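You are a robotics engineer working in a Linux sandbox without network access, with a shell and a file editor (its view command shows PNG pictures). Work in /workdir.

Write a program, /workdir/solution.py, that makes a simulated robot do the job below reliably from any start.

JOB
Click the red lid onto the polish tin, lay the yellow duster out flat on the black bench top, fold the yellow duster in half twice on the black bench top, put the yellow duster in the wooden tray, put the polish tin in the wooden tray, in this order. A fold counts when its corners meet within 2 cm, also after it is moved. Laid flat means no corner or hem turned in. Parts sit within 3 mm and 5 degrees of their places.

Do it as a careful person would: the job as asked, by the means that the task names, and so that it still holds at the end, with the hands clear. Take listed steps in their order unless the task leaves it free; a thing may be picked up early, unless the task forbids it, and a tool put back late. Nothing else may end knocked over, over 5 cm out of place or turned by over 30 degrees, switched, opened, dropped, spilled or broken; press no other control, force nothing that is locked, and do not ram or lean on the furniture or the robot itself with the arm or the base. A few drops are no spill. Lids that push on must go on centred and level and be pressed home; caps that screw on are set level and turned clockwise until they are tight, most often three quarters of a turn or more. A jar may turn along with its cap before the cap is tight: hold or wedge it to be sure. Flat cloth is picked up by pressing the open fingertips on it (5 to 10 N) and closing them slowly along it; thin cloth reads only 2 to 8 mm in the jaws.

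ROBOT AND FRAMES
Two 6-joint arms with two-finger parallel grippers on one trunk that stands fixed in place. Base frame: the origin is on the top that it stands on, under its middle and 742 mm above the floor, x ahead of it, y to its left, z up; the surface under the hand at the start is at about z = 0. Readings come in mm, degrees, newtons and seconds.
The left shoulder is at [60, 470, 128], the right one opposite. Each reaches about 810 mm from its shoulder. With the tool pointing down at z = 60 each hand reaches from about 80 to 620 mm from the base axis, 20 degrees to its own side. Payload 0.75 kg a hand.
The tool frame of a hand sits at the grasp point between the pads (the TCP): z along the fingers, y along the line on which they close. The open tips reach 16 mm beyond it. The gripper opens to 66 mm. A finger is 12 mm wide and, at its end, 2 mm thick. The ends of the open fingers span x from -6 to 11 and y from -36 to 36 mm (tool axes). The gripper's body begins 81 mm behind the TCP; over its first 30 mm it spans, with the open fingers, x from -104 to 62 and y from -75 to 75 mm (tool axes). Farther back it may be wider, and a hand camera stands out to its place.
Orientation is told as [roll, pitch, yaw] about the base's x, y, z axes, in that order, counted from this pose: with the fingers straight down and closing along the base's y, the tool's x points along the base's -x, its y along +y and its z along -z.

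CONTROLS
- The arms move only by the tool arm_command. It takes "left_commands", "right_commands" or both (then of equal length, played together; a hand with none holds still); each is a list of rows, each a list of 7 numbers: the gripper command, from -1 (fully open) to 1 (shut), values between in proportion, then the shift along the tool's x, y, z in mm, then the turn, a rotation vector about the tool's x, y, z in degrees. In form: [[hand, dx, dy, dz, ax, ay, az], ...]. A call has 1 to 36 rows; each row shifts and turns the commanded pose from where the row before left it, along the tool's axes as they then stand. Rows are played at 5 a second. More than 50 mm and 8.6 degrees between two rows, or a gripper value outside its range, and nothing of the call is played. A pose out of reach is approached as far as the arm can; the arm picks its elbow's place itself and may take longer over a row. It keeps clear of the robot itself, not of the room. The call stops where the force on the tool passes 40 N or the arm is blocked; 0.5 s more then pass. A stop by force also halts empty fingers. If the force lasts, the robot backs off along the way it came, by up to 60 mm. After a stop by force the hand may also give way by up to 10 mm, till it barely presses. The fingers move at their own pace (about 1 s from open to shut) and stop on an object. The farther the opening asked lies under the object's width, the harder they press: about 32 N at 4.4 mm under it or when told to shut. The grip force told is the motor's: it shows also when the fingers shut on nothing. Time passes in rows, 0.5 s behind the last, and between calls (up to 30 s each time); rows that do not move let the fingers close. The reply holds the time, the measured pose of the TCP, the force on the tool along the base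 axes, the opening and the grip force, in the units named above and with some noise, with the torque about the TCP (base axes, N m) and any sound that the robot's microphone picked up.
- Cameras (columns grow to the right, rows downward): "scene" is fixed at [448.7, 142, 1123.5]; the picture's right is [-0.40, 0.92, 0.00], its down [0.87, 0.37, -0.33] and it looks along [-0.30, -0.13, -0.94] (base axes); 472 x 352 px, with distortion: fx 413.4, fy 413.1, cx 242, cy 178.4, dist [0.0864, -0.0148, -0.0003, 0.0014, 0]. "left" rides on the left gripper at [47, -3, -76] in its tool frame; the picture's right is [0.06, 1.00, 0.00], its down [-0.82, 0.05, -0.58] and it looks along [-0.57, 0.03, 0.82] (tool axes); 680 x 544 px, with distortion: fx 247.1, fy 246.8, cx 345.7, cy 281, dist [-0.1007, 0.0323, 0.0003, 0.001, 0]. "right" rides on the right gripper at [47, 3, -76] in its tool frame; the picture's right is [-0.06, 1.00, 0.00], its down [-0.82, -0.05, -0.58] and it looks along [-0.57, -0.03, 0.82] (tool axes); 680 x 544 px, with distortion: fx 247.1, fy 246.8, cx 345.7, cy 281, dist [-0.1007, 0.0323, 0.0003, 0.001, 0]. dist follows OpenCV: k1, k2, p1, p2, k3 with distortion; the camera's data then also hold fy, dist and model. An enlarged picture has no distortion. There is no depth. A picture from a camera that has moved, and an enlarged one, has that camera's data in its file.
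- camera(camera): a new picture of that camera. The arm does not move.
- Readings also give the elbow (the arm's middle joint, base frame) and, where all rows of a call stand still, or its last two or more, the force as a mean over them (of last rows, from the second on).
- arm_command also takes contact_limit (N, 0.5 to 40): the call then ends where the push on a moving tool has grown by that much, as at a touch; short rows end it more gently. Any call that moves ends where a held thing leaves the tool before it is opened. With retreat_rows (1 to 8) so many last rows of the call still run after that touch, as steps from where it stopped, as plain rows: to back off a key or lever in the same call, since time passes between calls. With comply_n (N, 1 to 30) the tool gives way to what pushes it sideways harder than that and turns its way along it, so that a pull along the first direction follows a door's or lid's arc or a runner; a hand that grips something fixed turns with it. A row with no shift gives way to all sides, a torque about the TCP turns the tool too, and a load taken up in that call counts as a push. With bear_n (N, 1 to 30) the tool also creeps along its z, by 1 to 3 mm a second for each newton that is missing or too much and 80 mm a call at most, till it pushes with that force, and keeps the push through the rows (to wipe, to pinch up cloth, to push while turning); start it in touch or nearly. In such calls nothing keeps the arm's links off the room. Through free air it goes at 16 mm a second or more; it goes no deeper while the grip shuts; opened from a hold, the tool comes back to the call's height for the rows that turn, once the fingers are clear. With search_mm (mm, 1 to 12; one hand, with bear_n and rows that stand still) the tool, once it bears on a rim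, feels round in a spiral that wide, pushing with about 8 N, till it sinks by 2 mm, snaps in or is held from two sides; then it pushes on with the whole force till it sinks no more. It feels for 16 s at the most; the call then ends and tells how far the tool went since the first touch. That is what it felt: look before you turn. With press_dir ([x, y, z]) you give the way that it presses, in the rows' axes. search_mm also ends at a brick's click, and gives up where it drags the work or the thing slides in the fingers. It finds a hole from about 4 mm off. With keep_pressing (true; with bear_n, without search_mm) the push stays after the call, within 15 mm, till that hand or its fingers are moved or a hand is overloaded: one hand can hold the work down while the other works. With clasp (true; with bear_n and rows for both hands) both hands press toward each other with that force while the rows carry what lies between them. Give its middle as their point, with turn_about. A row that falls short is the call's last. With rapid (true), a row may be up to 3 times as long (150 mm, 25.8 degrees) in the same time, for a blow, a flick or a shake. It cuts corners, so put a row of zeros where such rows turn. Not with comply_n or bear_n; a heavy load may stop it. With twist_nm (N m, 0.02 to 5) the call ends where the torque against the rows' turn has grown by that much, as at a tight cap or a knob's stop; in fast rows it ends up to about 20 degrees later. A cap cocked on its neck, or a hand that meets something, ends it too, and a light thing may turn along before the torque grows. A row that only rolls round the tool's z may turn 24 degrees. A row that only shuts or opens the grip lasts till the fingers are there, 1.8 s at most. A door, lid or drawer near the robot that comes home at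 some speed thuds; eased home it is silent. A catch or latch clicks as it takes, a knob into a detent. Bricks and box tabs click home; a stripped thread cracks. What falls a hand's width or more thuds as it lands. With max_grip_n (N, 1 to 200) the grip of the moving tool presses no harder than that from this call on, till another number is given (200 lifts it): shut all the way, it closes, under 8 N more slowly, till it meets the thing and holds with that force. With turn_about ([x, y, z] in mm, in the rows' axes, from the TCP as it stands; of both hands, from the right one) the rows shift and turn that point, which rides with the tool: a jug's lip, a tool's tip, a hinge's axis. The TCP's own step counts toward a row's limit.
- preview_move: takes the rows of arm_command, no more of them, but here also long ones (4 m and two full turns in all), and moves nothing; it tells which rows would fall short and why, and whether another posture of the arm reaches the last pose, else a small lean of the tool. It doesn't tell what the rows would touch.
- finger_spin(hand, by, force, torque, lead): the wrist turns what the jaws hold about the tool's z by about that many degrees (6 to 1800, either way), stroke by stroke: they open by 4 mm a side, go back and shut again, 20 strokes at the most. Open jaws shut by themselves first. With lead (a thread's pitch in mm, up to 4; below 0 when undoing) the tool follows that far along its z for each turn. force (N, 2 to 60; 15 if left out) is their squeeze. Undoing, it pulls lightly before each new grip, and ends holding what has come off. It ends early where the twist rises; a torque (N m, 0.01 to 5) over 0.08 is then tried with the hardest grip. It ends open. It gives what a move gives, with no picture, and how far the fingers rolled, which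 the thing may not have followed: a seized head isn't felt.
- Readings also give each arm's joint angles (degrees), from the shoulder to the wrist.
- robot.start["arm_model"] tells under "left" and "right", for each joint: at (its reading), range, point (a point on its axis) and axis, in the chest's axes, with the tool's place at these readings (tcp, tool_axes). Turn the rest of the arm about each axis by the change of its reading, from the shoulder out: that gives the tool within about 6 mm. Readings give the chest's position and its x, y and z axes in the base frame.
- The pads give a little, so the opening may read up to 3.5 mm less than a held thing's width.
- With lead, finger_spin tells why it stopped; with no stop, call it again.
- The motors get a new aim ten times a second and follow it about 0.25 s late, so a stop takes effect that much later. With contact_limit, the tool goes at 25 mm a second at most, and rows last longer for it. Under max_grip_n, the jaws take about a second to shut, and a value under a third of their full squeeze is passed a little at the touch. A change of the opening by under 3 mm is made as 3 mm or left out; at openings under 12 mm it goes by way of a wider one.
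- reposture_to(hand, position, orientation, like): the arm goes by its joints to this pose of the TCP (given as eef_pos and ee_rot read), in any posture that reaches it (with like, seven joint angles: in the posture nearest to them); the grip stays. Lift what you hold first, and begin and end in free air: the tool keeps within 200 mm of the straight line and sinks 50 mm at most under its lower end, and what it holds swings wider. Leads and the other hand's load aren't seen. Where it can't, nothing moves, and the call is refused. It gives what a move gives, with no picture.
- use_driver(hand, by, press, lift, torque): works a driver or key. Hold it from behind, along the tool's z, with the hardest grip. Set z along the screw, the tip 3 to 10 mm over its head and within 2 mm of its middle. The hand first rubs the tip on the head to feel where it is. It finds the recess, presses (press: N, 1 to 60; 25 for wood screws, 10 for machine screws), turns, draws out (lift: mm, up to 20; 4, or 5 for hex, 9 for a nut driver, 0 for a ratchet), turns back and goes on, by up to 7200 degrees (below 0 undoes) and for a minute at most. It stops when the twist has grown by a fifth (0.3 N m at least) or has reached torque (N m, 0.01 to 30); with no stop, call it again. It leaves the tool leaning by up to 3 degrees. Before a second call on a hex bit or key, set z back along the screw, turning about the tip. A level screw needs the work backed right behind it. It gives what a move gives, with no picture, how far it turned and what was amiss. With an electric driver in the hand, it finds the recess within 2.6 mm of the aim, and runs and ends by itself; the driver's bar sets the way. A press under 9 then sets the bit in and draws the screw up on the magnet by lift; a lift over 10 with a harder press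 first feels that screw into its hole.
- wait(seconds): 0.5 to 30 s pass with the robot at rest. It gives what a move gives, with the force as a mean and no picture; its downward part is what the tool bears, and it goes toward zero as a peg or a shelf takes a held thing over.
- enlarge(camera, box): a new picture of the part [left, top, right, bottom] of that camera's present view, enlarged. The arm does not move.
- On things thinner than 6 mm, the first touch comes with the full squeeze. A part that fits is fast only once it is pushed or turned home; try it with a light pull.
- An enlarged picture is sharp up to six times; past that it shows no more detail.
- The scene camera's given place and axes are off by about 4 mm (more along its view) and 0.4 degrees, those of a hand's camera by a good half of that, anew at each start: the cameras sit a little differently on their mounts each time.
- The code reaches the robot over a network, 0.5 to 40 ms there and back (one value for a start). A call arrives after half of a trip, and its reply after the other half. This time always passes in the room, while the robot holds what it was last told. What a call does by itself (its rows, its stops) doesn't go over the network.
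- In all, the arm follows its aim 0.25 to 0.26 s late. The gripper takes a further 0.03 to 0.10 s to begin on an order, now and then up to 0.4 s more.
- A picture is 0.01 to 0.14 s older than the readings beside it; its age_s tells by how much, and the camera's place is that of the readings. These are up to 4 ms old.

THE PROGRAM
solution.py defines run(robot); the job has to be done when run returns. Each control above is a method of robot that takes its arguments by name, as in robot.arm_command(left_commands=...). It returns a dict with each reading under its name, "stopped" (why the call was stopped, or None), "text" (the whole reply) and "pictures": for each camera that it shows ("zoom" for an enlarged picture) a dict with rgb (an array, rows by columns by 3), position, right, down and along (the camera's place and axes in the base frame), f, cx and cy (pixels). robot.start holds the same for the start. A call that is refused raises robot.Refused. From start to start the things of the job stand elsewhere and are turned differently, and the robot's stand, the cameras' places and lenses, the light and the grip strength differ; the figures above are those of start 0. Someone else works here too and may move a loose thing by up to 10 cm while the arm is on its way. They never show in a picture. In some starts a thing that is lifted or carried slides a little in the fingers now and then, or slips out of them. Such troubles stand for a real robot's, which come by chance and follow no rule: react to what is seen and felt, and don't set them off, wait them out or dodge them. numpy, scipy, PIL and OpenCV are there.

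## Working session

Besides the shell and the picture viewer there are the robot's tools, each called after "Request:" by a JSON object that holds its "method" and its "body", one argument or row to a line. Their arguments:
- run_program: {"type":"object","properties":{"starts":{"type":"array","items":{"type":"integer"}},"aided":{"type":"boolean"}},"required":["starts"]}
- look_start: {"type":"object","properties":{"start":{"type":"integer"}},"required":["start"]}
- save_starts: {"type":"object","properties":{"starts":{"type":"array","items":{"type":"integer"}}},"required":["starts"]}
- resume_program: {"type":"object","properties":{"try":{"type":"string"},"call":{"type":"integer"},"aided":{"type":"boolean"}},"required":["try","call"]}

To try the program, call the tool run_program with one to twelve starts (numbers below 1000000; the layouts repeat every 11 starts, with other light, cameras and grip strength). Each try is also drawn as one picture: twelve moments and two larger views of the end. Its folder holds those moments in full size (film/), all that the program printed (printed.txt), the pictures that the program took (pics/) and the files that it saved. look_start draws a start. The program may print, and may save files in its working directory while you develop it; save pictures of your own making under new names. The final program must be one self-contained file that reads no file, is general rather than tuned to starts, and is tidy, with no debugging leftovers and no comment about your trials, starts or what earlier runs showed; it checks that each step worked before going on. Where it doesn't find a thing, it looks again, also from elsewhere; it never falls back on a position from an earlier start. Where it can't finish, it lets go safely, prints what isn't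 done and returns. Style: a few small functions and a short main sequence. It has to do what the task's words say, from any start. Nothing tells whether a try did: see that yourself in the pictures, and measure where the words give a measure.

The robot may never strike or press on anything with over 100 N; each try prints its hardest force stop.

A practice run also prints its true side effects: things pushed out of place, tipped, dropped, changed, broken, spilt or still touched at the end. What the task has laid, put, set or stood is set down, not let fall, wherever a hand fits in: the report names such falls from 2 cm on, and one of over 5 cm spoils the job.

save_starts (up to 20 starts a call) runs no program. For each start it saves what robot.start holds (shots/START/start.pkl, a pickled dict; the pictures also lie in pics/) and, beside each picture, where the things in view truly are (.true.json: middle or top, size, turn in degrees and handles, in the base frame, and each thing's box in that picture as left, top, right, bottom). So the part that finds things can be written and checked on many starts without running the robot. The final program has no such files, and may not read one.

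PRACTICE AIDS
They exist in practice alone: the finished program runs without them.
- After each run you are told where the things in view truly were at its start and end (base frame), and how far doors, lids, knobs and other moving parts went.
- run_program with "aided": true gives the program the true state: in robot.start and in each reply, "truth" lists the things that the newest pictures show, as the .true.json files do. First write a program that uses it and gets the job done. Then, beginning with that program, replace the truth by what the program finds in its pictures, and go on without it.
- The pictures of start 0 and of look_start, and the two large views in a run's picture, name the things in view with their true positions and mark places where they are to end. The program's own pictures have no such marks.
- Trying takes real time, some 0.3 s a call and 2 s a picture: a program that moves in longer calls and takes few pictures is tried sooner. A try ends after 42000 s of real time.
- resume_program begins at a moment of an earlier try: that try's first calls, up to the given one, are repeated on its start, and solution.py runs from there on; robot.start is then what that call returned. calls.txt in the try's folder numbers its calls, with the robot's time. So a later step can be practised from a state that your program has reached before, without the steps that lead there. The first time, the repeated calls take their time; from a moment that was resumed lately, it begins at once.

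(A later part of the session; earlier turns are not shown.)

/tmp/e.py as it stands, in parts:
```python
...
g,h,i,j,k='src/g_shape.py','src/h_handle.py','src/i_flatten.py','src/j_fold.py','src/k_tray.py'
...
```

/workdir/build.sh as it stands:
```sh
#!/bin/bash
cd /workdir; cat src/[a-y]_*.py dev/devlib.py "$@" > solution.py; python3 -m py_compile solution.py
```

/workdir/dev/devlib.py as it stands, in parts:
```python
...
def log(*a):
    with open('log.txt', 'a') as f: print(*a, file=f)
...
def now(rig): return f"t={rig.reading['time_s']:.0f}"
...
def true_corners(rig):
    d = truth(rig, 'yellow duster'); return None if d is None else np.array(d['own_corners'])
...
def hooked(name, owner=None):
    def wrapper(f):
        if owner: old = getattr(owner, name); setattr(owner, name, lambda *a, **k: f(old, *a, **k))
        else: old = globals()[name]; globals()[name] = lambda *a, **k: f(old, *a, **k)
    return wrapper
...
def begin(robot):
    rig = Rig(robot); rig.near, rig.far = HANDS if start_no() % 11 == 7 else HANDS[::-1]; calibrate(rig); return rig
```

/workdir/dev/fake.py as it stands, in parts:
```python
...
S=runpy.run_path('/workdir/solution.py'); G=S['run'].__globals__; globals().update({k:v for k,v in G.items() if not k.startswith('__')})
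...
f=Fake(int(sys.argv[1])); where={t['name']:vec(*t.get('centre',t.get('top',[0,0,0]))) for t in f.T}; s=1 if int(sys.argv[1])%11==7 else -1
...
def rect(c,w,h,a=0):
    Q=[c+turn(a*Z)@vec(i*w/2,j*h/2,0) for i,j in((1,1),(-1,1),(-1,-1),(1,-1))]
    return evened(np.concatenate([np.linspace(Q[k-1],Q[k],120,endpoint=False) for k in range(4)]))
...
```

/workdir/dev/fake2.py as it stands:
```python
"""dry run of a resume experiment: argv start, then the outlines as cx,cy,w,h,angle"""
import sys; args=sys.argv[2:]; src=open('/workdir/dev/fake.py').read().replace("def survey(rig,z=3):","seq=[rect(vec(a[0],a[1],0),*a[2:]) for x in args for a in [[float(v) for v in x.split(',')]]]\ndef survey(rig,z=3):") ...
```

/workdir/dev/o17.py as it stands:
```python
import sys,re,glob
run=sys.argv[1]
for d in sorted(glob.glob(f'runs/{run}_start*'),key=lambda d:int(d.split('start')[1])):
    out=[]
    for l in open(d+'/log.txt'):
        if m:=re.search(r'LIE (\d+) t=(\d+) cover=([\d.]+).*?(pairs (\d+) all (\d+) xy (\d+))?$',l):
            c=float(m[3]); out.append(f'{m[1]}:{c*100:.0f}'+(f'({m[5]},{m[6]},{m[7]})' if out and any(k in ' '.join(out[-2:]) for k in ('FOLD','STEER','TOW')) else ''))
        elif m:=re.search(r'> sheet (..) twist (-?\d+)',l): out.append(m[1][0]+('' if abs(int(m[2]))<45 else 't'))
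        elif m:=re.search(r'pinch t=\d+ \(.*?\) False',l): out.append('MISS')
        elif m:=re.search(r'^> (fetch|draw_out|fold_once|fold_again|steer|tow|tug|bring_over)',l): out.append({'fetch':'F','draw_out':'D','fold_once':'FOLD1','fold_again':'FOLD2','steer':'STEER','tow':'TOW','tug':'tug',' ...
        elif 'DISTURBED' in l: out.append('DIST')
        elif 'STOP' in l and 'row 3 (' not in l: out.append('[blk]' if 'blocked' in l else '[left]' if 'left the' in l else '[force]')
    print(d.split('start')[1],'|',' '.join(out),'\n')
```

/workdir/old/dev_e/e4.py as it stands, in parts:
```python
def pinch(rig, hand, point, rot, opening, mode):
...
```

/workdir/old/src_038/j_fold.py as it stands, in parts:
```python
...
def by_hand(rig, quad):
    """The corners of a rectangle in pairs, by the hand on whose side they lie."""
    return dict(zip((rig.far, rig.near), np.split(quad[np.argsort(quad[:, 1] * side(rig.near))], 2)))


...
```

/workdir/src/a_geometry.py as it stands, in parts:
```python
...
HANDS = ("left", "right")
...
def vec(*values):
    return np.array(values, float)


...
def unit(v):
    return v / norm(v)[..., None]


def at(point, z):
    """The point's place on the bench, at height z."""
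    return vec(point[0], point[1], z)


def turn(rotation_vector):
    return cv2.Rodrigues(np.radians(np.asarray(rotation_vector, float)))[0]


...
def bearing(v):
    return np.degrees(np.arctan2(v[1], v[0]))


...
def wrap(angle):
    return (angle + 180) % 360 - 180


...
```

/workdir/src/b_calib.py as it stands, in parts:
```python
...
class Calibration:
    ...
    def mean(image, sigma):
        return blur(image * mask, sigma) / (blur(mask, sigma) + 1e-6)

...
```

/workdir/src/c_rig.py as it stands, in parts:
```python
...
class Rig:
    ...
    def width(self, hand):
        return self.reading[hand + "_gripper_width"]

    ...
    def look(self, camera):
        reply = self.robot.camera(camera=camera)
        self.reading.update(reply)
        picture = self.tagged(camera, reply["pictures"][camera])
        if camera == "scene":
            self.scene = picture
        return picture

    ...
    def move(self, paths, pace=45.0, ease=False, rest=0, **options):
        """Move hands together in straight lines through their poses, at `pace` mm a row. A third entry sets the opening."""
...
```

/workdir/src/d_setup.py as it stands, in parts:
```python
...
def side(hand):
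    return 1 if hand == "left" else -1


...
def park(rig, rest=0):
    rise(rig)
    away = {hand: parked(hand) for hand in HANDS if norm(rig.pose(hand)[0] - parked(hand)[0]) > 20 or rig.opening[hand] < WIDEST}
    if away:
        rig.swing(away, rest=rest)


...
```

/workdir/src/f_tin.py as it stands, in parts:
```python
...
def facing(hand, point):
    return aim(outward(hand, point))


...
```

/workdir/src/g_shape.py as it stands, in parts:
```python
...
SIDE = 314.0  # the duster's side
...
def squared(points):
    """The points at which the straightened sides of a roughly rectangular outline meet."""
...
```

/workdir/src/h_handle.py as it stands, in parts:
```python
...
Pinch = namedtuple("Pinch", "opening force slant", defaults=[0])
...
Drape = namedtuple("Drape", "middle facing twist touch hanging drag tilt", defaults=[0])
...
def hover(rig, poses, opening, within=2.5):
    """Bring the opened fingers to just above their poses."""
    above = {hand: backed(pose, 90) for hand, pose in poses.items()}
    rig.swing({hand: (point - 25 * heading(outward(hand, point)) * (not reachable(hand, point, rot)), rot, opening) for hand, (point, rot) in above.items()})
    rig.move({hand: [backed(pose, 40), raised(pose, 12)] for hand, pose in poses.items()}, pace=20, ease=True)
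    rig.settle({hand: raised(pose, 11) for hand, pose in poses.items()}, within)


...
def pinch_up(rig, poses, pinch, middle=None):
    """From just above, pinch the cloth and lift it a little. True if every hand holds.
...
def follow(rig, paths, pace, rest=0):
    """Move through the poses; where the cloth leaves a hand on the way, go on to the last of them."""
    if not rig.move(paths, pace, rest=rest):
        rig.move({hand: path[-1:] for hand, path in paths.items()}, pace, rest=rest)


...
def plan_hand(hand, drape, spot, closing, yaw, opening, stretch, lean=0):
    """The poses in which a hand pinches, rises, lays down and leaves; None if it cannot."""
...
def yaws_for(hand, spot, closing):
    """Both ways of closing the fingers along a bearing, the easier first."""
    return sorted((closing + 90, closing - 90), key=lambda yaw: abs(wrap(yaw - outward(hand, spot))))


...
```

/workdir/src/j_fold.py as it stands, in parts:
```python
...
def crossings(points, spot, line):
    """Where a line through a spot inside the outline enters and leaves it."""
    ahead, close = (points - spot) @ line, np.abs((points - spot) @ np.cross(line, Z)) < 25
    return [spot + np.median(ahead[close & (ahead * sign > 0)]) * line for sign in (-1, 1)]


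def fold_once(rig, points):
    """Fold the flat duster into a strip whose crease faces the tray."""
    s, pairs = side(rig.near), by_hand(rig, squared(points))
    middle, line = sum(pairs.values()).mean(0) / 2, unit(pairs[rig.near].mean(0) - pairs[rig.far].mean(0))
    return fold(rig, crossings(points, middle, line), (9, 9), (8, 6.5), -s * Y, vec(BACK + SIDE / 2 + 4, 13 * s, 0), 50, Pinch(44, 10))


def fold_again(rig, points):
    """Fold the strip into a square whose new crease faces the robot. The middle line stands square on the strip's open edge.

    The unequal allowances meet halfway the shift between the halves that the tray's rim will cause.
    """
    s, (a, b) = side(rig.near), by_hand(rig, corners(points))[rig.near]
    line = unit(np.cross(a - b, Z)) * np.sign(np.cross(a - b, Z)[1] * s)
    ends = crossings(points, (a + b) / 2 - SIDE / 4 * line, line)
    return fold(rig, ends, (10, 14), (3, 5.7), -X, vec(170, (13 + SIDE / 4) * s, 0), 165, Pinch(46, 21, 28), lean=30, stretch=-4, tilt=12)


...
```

```bash
cd /workdir && for d in runs/04[34]_start*; do echo $d $(grep -m1 "^> fold_once" $d/log.txt | cut -c3-20) $(grep -m1 -B1 "^> fold_once" $d/log.txt | head -1 | sed -E 's/sides.*frame=\[[^]]*\]//' | cut -c10-150); done; python3 dev/o17.py 044 2>&1 | cut -c1-700
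```

```text
runs/043_start100 fold_once t=274 . LIE 8 t=274 cover=0.998 [[71, -323, 1], [79, -11, 1], [394, -18, 2], [386, -321, 6]] open 0.98 top 9.0 pairs 312 all 444 xy 444
runs/043_start101 fold_once t=436 . LIE 15 t=436 cover=0.982 [[60, -290, 1], [82, 2, 1], [379, 6, 2], [373, -303, 7]] open 0.98 top 10.0 pairs 309 all 435 xy 435
runs/043_start102 fold_once t=504 . LIE 19 t=504 cover=1.017 [[390, -17, 1], [79, -12, 1], [68, -325, 1], [382, -329, 1]] open 1.0 top 9.0 pairs 313 all 446 xy 446
runs/043_start103 fold_once t=388 . LIE 12 t=388 cover=1.001 [[31, -284, 1], [343, -318, 9], [381, -13, 4], [84, 12, 1]] open 1.0 top 9.0 pairs 307 all 443 xy 443
runs/043_start104 fold_once t=834 . LIE 29 t=834 cover=1.005 [[388, -21, 5], [384, -331, 1], [70, -328, 5], [73, -22, 1]] open 1.0 top 10.0 pairs 310 all 442 xy 442
runs/043_start105 fold_once t=285 . LIE 10 t=285 cover=1.002 [[375, -351, 9], [387, -43, 1], [69, -34, 1], [81, -332, 1]] open 1.0 top 9.0 pairs 308 all 441 xy 441
runs/043_start106 fold_once t=453 . LIE 14 t=453 cover=0.999 [[68, 9, 2], [69, 321, 4], [386, 321, 1], [380, 9, 1]] open 1.0 top 8.0 pairs 312 all 445 xy 445
runs/043_start107 fold_once t=485 . LIE 12 t=485 cover=0.996 [[380, 50, 1], [379, -259, 2], [65, -256, 3], [71, 56, 7]] open 0.99 top 8.0 pairs 312 all 441 xy 441
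runs/043_start108 fold_once t=434 . LIE 14 t=434 cover=1.001 [[72, 16, 1], [70, -297, 1], [379, -305, 8], [389, 6, 1]] open 1.0 top 8.0 pairs 313 all 444 xy 444
runs/043_start109 fold_once t=303 . LIE 9 t=303 cover=1.004 [[375, -324, 6], [65, -329, 1], [65, -12, 3], [379, -21, 3]] open 1.0 top 8.0 pairs 314 all 440 xy 440
runs/043_start110 fold_once t=464 . LIE 14 t=464 cover=1.000 [[71, -323, 1], [382, -333, 1], [391, -21, 5], [78, -13, 1]] open 1.0 top 9.0 pairs 312 all 441 xy 441
runs/043_start117 fold_once t=554 . LIE 20 t=554 cover=1.009 [[73, -13, 1], [382, 1, 1], [378, 312, 1], [68, 302, 1]] open 1.0 top 9.0 pairs 310 all 446 xy 446
runs/044_start100 fold_once t=377 . LIE 12 t=377 cover=1.001 [[381, -303, 5], [387, 4, 9], [74, 14, 7], [68, -298, 1]] open 1.0 top 9.0 pairs 312 all 441 xy 441
runs/044_start101 fold_once t=362 . LIE 12 t=362 cover=1.010 [[77, -26, 1], [395, -25, 1], [392, -334, 1], [81, -337, 8]] open 1.0 top 9.0 pairs 311 all 443 xy 443
runs/044_start102
runs/044_start103 fold_once t=473 . LIE 17 t=473 cover=0.988 [[390, -25, 1], [382, -333, 4], [69, -331, 1], [77, -19, 2]] open 0.99 top 9.0 pairs 312 all 443 xy 443
runs/044_start104 fold_once t=436 . LIE 17 t=436 cover=1.002 [[64, -320, 7], [376, -309, 13], [374, -1, 1], [64, -9, 17]] open 0.99 top 17.0 pairs 311 all 445 xy 445
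runs/044_start105 fold_once t=677 . LIE 24 t=677 cover=1.003 [[367, -333, 18], [384, -31, 1], [68, -12, 4], [65, -327, 1]] open 0.99 top 18.0 pairs 315 all 439 xy 439
runs/044_start106
runs/044_start107 fold_once t=344 . LIE 13 t=344 cover=1.014 [[68, -331, 3], [72, -18, 11], [384, -16, 3], [380, -319, 1]] open 1.0 top 11.0 pairs 312 all 446 xy 446
runs/044_start108 fold_once t=485 . LIE 20 t=485 cover=0.974 [[392, -340, 1], [84, -335, 1], [84, -28, 1], [384, -34, 10]] open 0.98 top 10.0 pairs 307 all 438 xy 438
runs/044_start109 fold_once t=263 . LIE 9 t=263 cover=1.000 [[389, -315, 8], [373, -4, 6], [63, -21, 9], [80, -333, 3]] open 1.0 top 12.0 pairs 310 all 441 xy 441
runs/044_start110 fold_once t=501 . LIE 19 t=501 cover=1.004 [[74, 8, 4], [70, -294, 10], [368, -323, 4], [387, -15, 1]] open 1.0 top 10.0 pairs 309 all 443 xy 443
runs/044_start117 fold_once t=591 . LIE 21 t=591 cover=0.999 [[68, -6, 1], [379, 9, 1], [370, 311, 1], [64, 309, 1]] open 0.99 top 9.0 pairs 311 all 438 xy 438
100 | 1:19 2:19 F 3:37 - 4:34 +t 5:35 tug 6:51 -t 7:50 + 8:48 +t 9:51 -t 10:83 *t 11:75 tug 12:100 FOLD1 13:50(25,325,325) FOLD2 14:29(13,117,117) 15:29(13,117,117) D 16:53 +t 17:60 -t 18:86 * 19:79 tug 20:100 FOLD1 21:50(45,325,325) FOLD2 22:26(44,58,58) 23:26(44,58,58) D 24:26 tug 25:27 D 26:30 tug 27:32 - 28:29 D 29:33 tug 30:34 -t 

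101 | 1:16 2:15 F 3:44 - 4:53 +t 5:48 -t 6:55 + 7:59 -t 8:66 + 9:96 - MISS 10:95 - 11:96 tug 12:101 FOLD1 13:51(37,333,333) 14:51(37,333,333) -t 15:50 + 16:46 tug 17:47 +t 18:43 -t 19:42 + 20:44 tug 21:46 - 22:43 + 23:44 - 24:43 D 25:26 tug 26:28 +t DIST 27:29 +t DIST 28:30 D 29:34 tug 30:35 + 31:48 + 

102 | [left] 

103 | 1:12 2:11 F 3:32 D MISS 4:33 - 5:44 D 6:44 +t 7:39 tug 8:55 -t 9:69 -t 10:80 * 11:82 tug 12:93 - 13:94 tug 14:96 *t 15:75 tug 16:98 tug 17:99 FOLD1 18:49(19,316,316) FOLD2 19:27(14,44,44) 20:27(14,44,44) D 21:24 D 22:27 D 23:27 D 24:26 + 25:28 tug 26:33 D 27:34 + 28:44 D 29:30 + 30:36 -t 31:68 + 

104 | 1:17 2:16 F 3:25 D 4:32 tug 5:38 - 6:45 +t 7:54 -t MISS 8:56 -t MISS 9:53 -t 10:84 tug 11:86 * 12:80 tug 13:96 *t MISS 14:89 * 15:76 tug 16:100 tug 17:100 FOLD1 18:50(42,318,318) FOLD2 19:27(35,53,53) 20:28(35,53,53) D 21:33 + 22:38 D 23:41 - 24:42 + 25:64 -t MISS 26:64 -t MISS 27:62 -t MISS 28:62 -t MISS 29:65 -t MISS 30:66 +t 31:69 -t MISS 32:67 -t 

105 | 1:17 2:16 F 3:35 D 4:54 tug 5:63 - MISS 6:62 - MISS 7:61 - MISS 8:61 +t 9:43 -t 10:58 + 11:90 - MISS 12:90 - MISS 13:87 - MISS 14:85 - MISS 15:82 *t 16:56 tug 17:77 -t MISS 18:75 -t 19:83 tug 20:88 * 21:75 tug 22:90 *t 23:69 tug 24:100 FOLD1 25:50(14,315,314) FOLD2 26:25(7,15,15) STEER 27:25(6,13,13) TOW 28:25(8,18,17) 

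106 | 1:22 2:21 F 3:20 D 4:36 + 5:44 - 6:74 tug 7:75 -t MISS 8:73 + 9:79 *t 10:93 tug 11:98 * 12:94 tug 13:98 *t MISS 14:96 *t 15:93 tug 16:98 * 17:95 tug 18:98 * 19:86 tug 20:98 *t MISS 21:93 *t 22:91 tug 23:98 * 24:92 tug 25:98 *t MISS 26:96 *t 27:90 tug 28:96 *t 29:78 tug 30:81 *t 31:76 tug 32:78 tug 

107 | 1:19 2:18 F 3:32 D 4:46 tug 5:51 +t 6:88 tug 7:94 *t 8:79 tug 9:100 * 10:81 tug 11:101 *t 12:78 tug 13:101 FOLD1 14:52(45,327,327) 15:52(45,327,327) -t 16:43 + 17:40 - 18:54 + 19:56 D 20:48 + 21:53 -t 22:76 -t 23:91 * 24:81 tug 25:101 FOLD1 26:50(32,323,323) FOLD2 27:24(33,45,44) STEER 28:24(33,46,44) TOW 29:25(27,42,41) 

108 | 1:14 2:15 F 3:16 4:16 F 5:24 D 6:39 + 7:23 D 8:42 tug 9:48 + 10:42 D 11:59 tug 12:66 +t 13:52 tug 14:60 -t 15:66 + 16:72 -t 17:92 tug 18:96 tug 19:97 tug 20:97 FOLD1 21:49(32,333,333) 22:49(32,333,333) -t 23:45 + 24:40 - 25:48 + 26:77 -t 27:82 * 28:75 tug 29:89 -t 30:90 tug 31:94 *t 32:74 tug 33:98 tug 34:98 FOLD1 35:49(20,317,317) FOLD2 36:26(18,37,35) 

109 | 1:15 2:14 F 3:22 D 4:28 - 5:35 +t 6:32 tug 7:38 -t 8:94 tug 9:100 FOLD1 10:51(45,340,340) 11:51(45,340,340) -t 12:46 + 13:50 D 14:44 +t 15:59 +t 16:59 tug 17:80 *t 18:68 tug 19:87 *t 20:63 tug 21:100 *t 22:81 tug 23:100 * 24:85 tug 25:101 * 26:82 tug 27:100 tug 28:101 *t 29:82 tug 30:101 FOLD1 31:51(42,317,317) FOLD2 32:28(47,78,78) 33:28(47,78,78) D 

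110 | 1:15 2:14 F 3:30 D 4:38 + 5:39 - 6:92 tug 7:95 * 8:80 tug 9:100 *t 10:77 tug 11:100 *t 12:76 tug 13:101 * 14:80 tug 15:101 * 16:83 tug 17:101 *t 18:79 tug 19:100 FOLD1 20:49(28,320,320) FOLD2 21:26(30,34,31) STEER 22:26(30,33,31) TOW 23:25(31,32,29) 

117 | 1:22 2:22 F 3:26 D 4:46 tug 5:56 - 6:54 -t 7:95 *t 8:96 tug 9:99 *t 10:89 tug 11:93 *t 12:89 tug 13:97 *t 14:94 tug 15:98 *t MISS 16:95 *t 17:88 tug 18:96 *t 19:96 tug 20:99 tug 21:100 FOLD1 [left] 22:26(50,203,203) 23:26 D 24:30 + 25:36 D 26:29 tug 27:34 +t 28:22 D 29:51 + 30:71 -t 31:82 *t 
```

```bash
cd /workdir && cat dev/ed.py; cat dev/fake.py; grep -n -E " 27[345]\.[0-9] s" runs/043_start100/calls.txt; grep -B3 -A6 -m1 "^> fold_once" runs/043_start100/log.txt | cut -c1-250; cat dev/seq.py
```

```text
def sub(f,a,b):
    s=open(f).read(); assert s.count(a)==1,(f,a,s.count(a)); open(f,'w').write(s.replace(a,b))
def cut(f,a,b,new):
    s=open(f).read(); i=s.index(a); j=s.index(b,i) if b else len(s); open(f,'w').write(s[:i]+new+s[j:])
"""dry run: an ideal arm without physics, to catch coding errors and poses out of reach"""
import pickle, sys, os, runpy, numpy as np, json, glob
os.makedirs('/tmp/dry_start%s'%sys.argv[1],exist_ok=True); os.chdir('/tmp/dry_start%s'%sys.argv[1]); open('log.txt','w')
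S=runpy.run_path('/workdir/solution.py'); G=S['run'].__globals__; globals().update({k:v for k,v in G.items() if not k.startswith('__')})
class Fake:
    class Refused(Exception): pass
    def __init__(s,n):
        s.start=pickle.load(open(f'/workdir/shots/{n}/start.pkl','rb')); s.T=json.load(open(f'/workdir/shots/{n}/pics/000_scene.true.json'))['things']
        s.r=dict(s.start); s.r.update(text='heard: snap',stopped=None); s.P={h:(vec(*s.r[h+'_eef_pos']),Rotation.from_euler('xyz',s.r[h+'_ee_rot'],degrees=True).as_matrix()@FINGERS_DOWN) for h in HANDS}; s.q={h:inverse(h,*s.P[h]) for h in HANDS}; s.n=0; s.thick=55
    def arm_command(s,rapid=False,**k):
        s.n+=1; json.dumps(k)
        for h in HANDS:
            rows=k.get(h+'_commands')
            if not rows: continue
            assert len(rows)<=36; p,R=s.P[h]; assert not (rapid and 'bear_n' in k)
            for r in rows:
                assert norm(vec(*r[1:4]))<=(150 if rapid else 50) and norm(vec(*r[4:]))<=(25.8 if rapid else 8.6),r
                p=p+R@r[1:4]; R=R@turn(r[4:]); q=inverse(h,p,R,s.q[h][3])
                if np.any(q<vec(-174,-104,16,-174,-104,-174)) or np.any(q>vec(172,70,170,172,125,172)) or np.abs(q-s.q[h]).max()>35: print('call',s.n,'t',round(s.r['time_s'],1),h,'LIMIT',p,q,s.q[h])
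                if not has_room(p,R): print('t',round(s.r['time_s'],1),h,'TRUNK',p)
                s.q[h]=q
            s.P[h]=p,R; n=len(rows); m=-1 if h=='left' else 1
            s.r.update({h+'_eef_pos':p.tolist(),h+'_ee_rot':Rotation.from_matrix(R@FINGERS_DOWN).as_euler('xyz',degrees=True).tolist(),h+'_joint angles':[m*q[0],q[1],0,q[2],m*q[3],q[4],m*q[5]],h+'_gripper_width':max(s.thick,33*(1-rows[-1][0]))})
        s.r['time_s']+=n*0.2+0.5; return dict(s.r)
    def camera(s,camera): return dict(s.r)
    def wait(s,seconds): s.r['time_s']+=seconds; return dict(s.r)
    def enlarge(s,camera,box): return {'pictures':{'zoom':s.start['pictures'][camera]}}
f=Fake(int(sys.argv[1])); where={t['name']:vec(*t.get('centre',t.get('top',[0,0,0]))) for t in f.T}; s=1 if int(sys.argv[1])%11==7 else -1
G['calibrate']=lambda rig:None; Rig.PLAY=np.zeros(6)
G['undisturbed']=lambda *a:True
G['find_round']=lambda pic,thing,*a,**k:(at(where.get('polish tin lid' if thing.name=='red lid' else 'polish tin',vec(300,300*s,0)),thing.top),thing.radius)
G['lid_in_hand']=lambda rig,hand,pic,held:held
old_down=G['set_down']
def set_down(rig,hand,spot,h): old_down(rig,hand,spot,h); where['polish tin']=spot
G['set_down']=set_down
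old_pack=G['pack_tin']
def rect(c,w,h,a=0):
    Q=[c+turn(a*Z)@vec(i*w/2,j*h/2,0) for i,j in((1,1),(-1,1),(-1,-1),(1,-1))]
    return evened(np.concatenate([np.linspace(Q[k-1],Q[k],120,endpoint=False) for k in range(4)]))
heap=rect(at(where['yellow duster'],0),110,200); tray=G['locate_tray'](type('R',(Rig,),{'near':'left' if s>0 else 'right'})(f))
seq=[heap,heap,rect(vec(240,170*s,0),90,280,10),rect(vec(240,170*s,0),230,290,20),rect(vec(235,170*s,0),310,310,3),rect(vec(233,92*s,0),312,155,2),rect(vec(246,92*s,0),157,157,-2)]
slot=tray.middle+38*np.sign(150.5-tray.middle[0])*tray.length; berth=slot+130*tray.length-266*tray.across
seq+=[rect(berth,157,157,bearing(slanted(tray,25))+45)]+[rect(slot,157,157,bearing(tray.length))]*5
print('tray',tray.middle,round(bearing(tray.length)),'berth',berth)
def survey(rig,z=3):
    park(rig,rest=2); f.thick=3 if len(seq)>5 else 55; log('survey',now(rig),len(seq)); return seq.pop(0)
G['survey']=survey
S['run'](f); print('time',round(f.r['time_s']),'calls',f.n,'left',len(seq))
205:205 273.7 s arm_command
206:206 273.7 s camera
207:207 273.8 s enlarge
208:208 273.9 s camera
   pulls {'left': (array([167.3, -24. ]), array([-96.6,   3.2])), 'right': (array([ 152.5, -314.9]), array([-79.7,  -3.2]))}
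> tug t=256
   duster LIE 8 t=274 cover=0.998 sides=[309.8 310.8 301.7 308.6] frame=[319.1 317. ] [[71, -323, 1], [79, -11, 1], [394, -18, 2], [386, -321, 6]] open 0.98 top 9.0 pairs 312 all 444 xy 444
> fold_once t=274 .
   pinch t=295 (44, 10, 0) True left at [230.5 -22.4] closing -2 lean 0 w=2.7 right at [ 221.8 -319.6] closing 178 lean 0 w=2.1
   duster hang w=[2.8, 2.1] [[393, -228, 21], [84, -262, 34], [86, -261, 26], [385, -225, 21]] open 0.09 top 179.0 pairs 9 all 311 xy 311
< fold_once True
   duster LIE 9 t=310 cover=0.501 sides=[317.4 152.6 310.2 151.1] frame=[320.7 157. ] [[403, -164, 2], [90, -170, 1], [88, -165, 1], [397, -154, 1]] open 0.51 top 17.0 pairs 12 all 315 xy 315
> fold_again t=310 .
   shut t=328 left tip=[256.6 -37.2   8.9] z=[0.03, -0.55, -0.83] F=[1.1, -2.5, 10.6] w=3.1 q=[-65.6  27.6  99.3 -26.5  23.4  52.4] 
import sys,glob,pickle,re
sys.path.insert(0,'dev'); from mont import mont
exec(''.join(open(f).read() for f in sorted(glob.glob('src/[a-h]_*.py'))))
def load(run,n,k):
    pic=pickle.load(open(f'runs/{run}_start{n}/k_{k:02d}lie.pkl','rb')); pts,T,cal=pickle.load(open(f'runs/{run}_start{n}/t_{k:02d}lie.pkl','rb')); return pic,pts,T
def pinches(run,n,k):
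    s=open(f'runs/{run}_start{n}/log.txt').read(); m=re.search(rf'LIE {k} .*?\n(.*?)(duster LIE|$)',s,re.S)
    return [(float(a),float(b),float(c),float(w)) for a,b,c,w in re.findall(r'at \[ *([-\d.]+) +([-\d.]+) *\] closing ([-\d]+) lean \d+ w=([\d.]+)',m.group(1))] if m else []
def top(pic,T=None,half=225,mid=(235,-170),step=2.2,label='',grips=(),s=1):
    C=None if T is None else np.array(T['own_corners'])
    M=Map((mid[0],mid[1]*s),half,step); im=M.draw(pic,pic['rgb'],z=3)[0][...,::-1].copy()
    if C is not None:
        for c in C:
            p=on_level(pic,project(pic,c),3)[0]; cv2.circle(im,tuple(np.int32(M.cell(p))),int(8/step)+1,(0,255,0) if c[2]<6 else (255,0,0),1)
    for x,y,c,w in grips: cv2.line(im,*[tuple(np.int32(M.cell(vec(x,y,0)+d*heading(c)))) for d in (-20,20)],(0,0,255) if w>0.6 else (255,0,255),2)
    im=im.transpose(1,0,2)[::-1,::-1].copy()   # x up, y left
    cv2.putText(im,label,(3,14),0,0.45,(255,255,255),1); return im
if __name__=='__main__':
    run=sys.argv[1]; ims=[]; lo,hi=int(sys.argv[2]),int(sys.argv[3]); cols=min(hi-lo+1,10); w=min(2000//cols,450)
    for n in sys.argv[4:]:
        for k in range(lo,hi+1):
            try: pic,pts,T=load(run,n,k); ims.append(top(pic,T,step=450/w,label=f'{n}:{k} {cover(pts):.2f}',grips=pinches(run,n,k),s=-1 if int(n)%11==7 else 1))
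            except FileNotFoundError: ims.append(np.zeros((w,w,3),np.uint8))
    mont(ims,'v/a.png',cols,w)
```

```bash
cd /workdir && python3 - <<'E'
import sys; sys.path.insert(0,'dev'); from ed import *
sub('src/j_fold.py','(9, 9), (8, 6.5)','(9, 9), (3, 3)')
sub('src/j_fold.py','(10, 14), (3, 5.7)','(10, 14), (3, 3)')
E
cat > dev/e25.py <<'E'
L = SIDE / 2
DOWN = [None]
@hooked('stations')
def _(old, drape):
    up, down = old(drape)
    if DOWN[0]:
        way = turn(drape.twist * Z) @ drape.facing
        down = [(at(drape.touch + a * way, z), drape.twist, slope, tilt) for a, z, slope, tilt in DOWN[0](L + drape.drag)]
    return up, down
low = lambda e: ((22, L - 12, 90, .2), (22 + .35 * L, .8 * L, 75, .4), (135, .44 * L, 50, .8), (L + 5, 22, 20, 1), (L + 25, 10, 0, 1), (e, 10, 0, 1))
sweep = lambda e: ((12, L - 10, 90, .2), (e - L + 12, L - 16, 90, .2), (e - L + 10 + .35 * L, .8 * L, 75, .4), (e - 40, .44 * L, 50, .8), (e - 14, 30, 20, 1), (e, 13, 0, 1))
def variants(s):
    y = 170 * s
    return [('twist', X, -s * Y, vec(237, 13 * s, 0), 50, None, 24),
            ('edge', -X, -X, vec(170, y, 0), 165, None, 24),
            ('+x', X, X, vec(390, y, 0), 100, None, 24),
            ('+x low', X, X, vec(390, y, 0), 100, low, 24),
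            ('+x sweep', X, X, vec(390, y, 0), 100, sweep, 24),
            ('twist sweep', X, -s * Y, vec(237, 13 * s, 0), 50, sweep, 24),
            ('-x bench', -X, -X, vec(140, y, 0), 80, None, 24),
            ('twist fast', X, -s * Y, vec(237, 13 * s, 0), 50, None, 49),
            ('edge deep', -X, -X, vec(170, y, 0), 120, lambda e: ((10, 110, 90, .2), (50, 90, 75, .4), (110, 40, 50, .8), (e - 60, 20, 20, 1), (e, 13, 0, 1)), 24)]
def run(robot):
    rig = begin(robot); s = side(rig.near)
    points = survey(rig); flat = true_corners(rig)
    pairs = by_hand(rig, squared(points)); middle, line = sum(pairs.values()).mean(0) / 2, unit(pairs[rig.near].mean(0) - pairs[rig.far].mean(0))
    far, near = crossings(points, middle, line); pinch = Pinch(47, 10); spots = {rig.far: far + 9 * line, rig.near: near - 9 * line}
    if flat is None: flat = squared(points)
    order = np.argsort(flat[:, 0]); rear, front = [k[np.argsort(flat[k, 1] * s)] for k in (order[:2], order[2:])]
    def report(tag, facing, way):
        rig.look('scene'); C = true_corners(rig)
        if C is None: return
        top, bottom = (rear, front) if facing[0] > 0 else (front, rear); axes = np.column_stack([-way, np.cross(way, Z), Z])
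        log(f'   {tag:20s} {now(rig)} far {(C[top[0]] - C[bottom[0]]) @ axes} near {(C[top[1]] - C[bottom[1]]) @ axes} w={[rig.width(h) for h in HANDS]}', np.int32(C).tolist())
    yaws, last = {}, None
    for name, facing, way, crease, drag, DOWN[0], pace in variants(s):
        ahead = np.cross(line, Z) * np.sign(np.cross(line, Z) @ facing)
        drape = Drape((far + near) / 2, ahead, wrap(bearing(way) - bearing(ahead)), crease - (L + drag) * way, L, drag)
        plan = {}
        for h, spot in spots.items():
            for yaw in yaws.get(h, yaws_for(h, spot, bearing(ahead))):
                plan[h] = plan_hand(h, drape, spot, bearing(ahead), yaw, pinch.opening, 0)
                if plan[h]: yaws[h] = [yaw]; break
        if not all(plan.values()): log(name, 'no plan'); continue
        if last is None:
            poses = {h: plan[h][0] for h in HANDS}; hover(rig, poses, pinch.opening, 1.5); pinch_up(rig, poses, pinch)
            follow(rig, {h: p[1] for h, p in plan.items()}, 35, rest=3)
        else:
            follow(rig, {h: last[h][2][-3::-1] + last[h][1][:2:-1] + plan[h][1][3:] for h in HANDS}, 40, rest=4)
        report(name + ' hang', facing, way)
        follow(rig, {h: p[2] for h, p in plan.items()}, pace); report(name + ' END', facing, way); last = plan
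    rig.move({h: p[3] for h, p in plan.items()}, pace=16); survey(rig); report('let go', facing, way)
E
./build.sh dev/e25.py && cat > dev/fake3.py <<'E'
import re
src=open('/workdir/dev/fake.py').read()
src=src[:src.index('heap=rect(')]
exec(src)
seq=eval(sys.argv[2])
def survey(rig,z=3):
    park(rig,rest=2); f.thick=3; log('survey',now(rig),len(seq)); return seq.pop(0) if len(seq)>1 else seq[0]
G['survey']=survey
S['run'](f); print('time',round(f.r['time_s']),'calls',f.n,'left',len(seq)); print(open('log.txt').read()[-3000:])
E
python3 dev/fake3.py 1 "[rect(vec(232,168*s,0),312,312,-1)]"
```

```text
time 104 calls 30 left 1
survey t=3 1
   pinch t=16 (47, 10, 0) True left at [234.6 -21. ] closing -1 lean 0 w=3 right at [ 229.4 -315. ] closing 179 lean 0 w=3
survey t=104 1
```

Request:
{"method": "resume_program", "body": {
  "try": "043_start100",
  "call": 208,
  "aided": true
}}

```text
start 100: the program ran to its end; ended at 387 s after 58 calls; force stops 0; side effects: none; picture: runs/045_start100/film.png
truly, at the start (base frame, mm): polish tin middle [333.0, -314.0, 18.0], turned 115.0 degrees; polish tin lid middle [255.0, -461.0, 7.0], turned 87.0 degrees; yellow duster middle [-141.0, -60.0, 23.0], its own corners [[-80.0, -84.0, 1.0], [-99.0, 50.0, 2.0], [-107.0, -101.0, 10.0], [-190.0, -172.0, 1.0]], 22% lying open; black bench top top [90.0, 0.0, 0.0], turned 90.0 degrees; wooden tray top [145.0, 232.0, 6.0], turned 97.0 degrees; wooden tray middle [145.0, 232.0, 14.0], turned 97.0 degrees
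truly, at the end (base frame, mm): polish tin middle [281.0, -534.0, 18.0], turned 85.0 degrees; polish tin lid middle [281.0, -534.0, 33.0], turned 85.0 degrees; yellow duster middle [253.0, -165.0, 3.0], its own corners [[325.0, -324.0, 1.0], [309.0, -8.0, 1.0], [331.0, -6.0, 1.0], [336.0, -317.0, 3.0]], 52% lying open; black bench top top [90.0, 0.0, 0.0], turned 90.0 degrees; wooden tray top [145.0, 232.0, 6.0], turned 97.0 degrees; wooden tray middle [145.0, 232.0, 14.0], turned 97.0 degrees
```

```bash
cd /workdir && cut -c1-230 runs/045_start100/log.txt
```

```text
   duster LIE 1 t=274 cover=0.998 sides=[309.8 310.8 301.6 308.6] frame=[319.1 317. ] [[71, -323, 1], [79, -11, 1], [394, -18, 2], [386, -321, 6]] open 0.98 top 9.0 pairs 312 all 444 xy 444
   pinch t=295 (47, 10, 0) True left at [233.6 -22.5] closing -2 lean 0 w=2.7 right at [ 224.8 -319.7] closing 178 lean 0 w=2.4
   twist hang           t=300 far [ 2.  1. 10.] near [0. 7. 1.] w=[2.7, 2.4] [[392, -226, 22], [84, -254, 41], [83, -252, 31], [385, -226, 21]]
   twist END            t=303 far [7. 3. 0.] near [11.  7.  1.] w=[2.7, 2.5] [[407, -167, 2], [94, -175, 1], [91, -168, 1], [400, -156, 1]]
   edge hang            t=310 far [13.  4. -4.] near [13.  8.  0.] w=[2.7, 2.2] [[508, -323, 19], [519, -12, 25], [532, -8, 21], [521, -315, 19]]
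   edge END             t=314 far [11. -3.  1.] near [ 7. 10.  2.] w=[2.7, 2.5] [[330, -327, 1], [321, -9, 1], [332, -12, 2], [337, -317, 3]]
   +x hang              t=320 far [3. 5. 0.] near [6. 8. 2.] w=[2.7, 2.4] [[122, -326, 20], [123, -14, 20], [126, -9, 20], [128, -318, 18]]
   +x END               t=324 far [11.  5.  0.] near [7. 6. 2.] w=[2.7, 2.5] [[229, -323, 3], [235, -7, 1], [246, -2, 1], [236, -317, 1]]
   +x low hang          t=328 far [ 0.  3. -2.] near [11.  8.  0.] w=[2.7, 2.4] [[110, -329, 18], [117, -15, 15], [117, -12, 17], [121, -321, 18]]
   +x low END           t=332 far [6. 4. 0.] near [6. 5. 2.] w=[2.8, 2.5] [[230, -324, 3], [233, -8, 1], [239, -4, 1], [236, -319, 1]]
   +x sweep hang        t=336 far [1. 3. 2.] near [3. 9. 1.] w=[2.7, 2.4] [[120, -329, 19], [121, -15, 15], [122, -12, 13], [123, -320, 18]]
   +x sweep END         t=340 far [4. 2. 0.] near [5. 4. 2.] w=[2.7, 2.4] [[231, -326, 3], [232, -11, 1], [236, -9, 1], [236, -322, 1]]
   twist sweep hang     t=347 far [1. 4. 2.] near [14.  9.  1.] w=[2.4, 2.4] [[400, -253, 17], [85, -255, 26], [81, -254, 24], [391, -239, 16]]
   twist sweep END      t=350 far [6. 3. 0.] near [10.  6.  2.] w=[2.2, 2.7] [[406, -168, 3], [90, -173, 1], [87, -167, 1], [400, -158, 1]]
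   -x bench hang        t=357 far [ 1. -1. -5.] near [29.  5. -2.] w=[2.7, 2.4] [[370, -325, 17], [381, -12, 26], [382, -13, 21], [399, -320, 15]]
   -x bench END         t=360 far [6. 3. 2.] near [12.  8.  2.] w=[2.8, 2.5] [[292, -331, 1], [300, -13, 2], [306, -10, 4], [304, -323, 3]]
   twist fast hang      t=367 far [13.  4. 10.] near [1. 5. 2.] w=[2.7, 2.2] [[396, -224, 17], [84, -244, 33], [80, -231, 23], [391, -223, 15]]
   twist fast END       t=369 far [3. 2. 0.] near [10.  4.  1.] w=[2.7, 2.5] [[405, -167, 2], [89, -177, 1], [87, -174, 1], [401, -157, 1]]
   edge deep hang       t=376 far [ 1.  1. -3.] near [13.  6.  0.] w=[2.7, 2.4] [[450, -325, 15], [462, -11, 18], [463, -10, 15], [463, -319, 15]]
   edge deep END        t=380 far [23.  1.  0.] near [10.  6.  2.] w=[2.7, 2.5] [[326, -324, 1], [310, -9, 1], [333, -8, 1], [336, -318, 3]]
   duster LIE 2 t=386 cover=0.497 sides=[152.8 313.9 150.4 309.5] frame=[159.8 321.4] [[325, -324, 1], [309, -8, 1], [331, -6, 1], [336, -317, 3]] open 0.52 top 18.0 pairs 22 all 318 xy 318
   let go               t=386 far [22.  2.  0.] near [11.  7.  2.] w=[65.9, 65.9] [[325, -324, 1], [309, -8, 1], [331, -6, 1], [336, -317, 3]]
```

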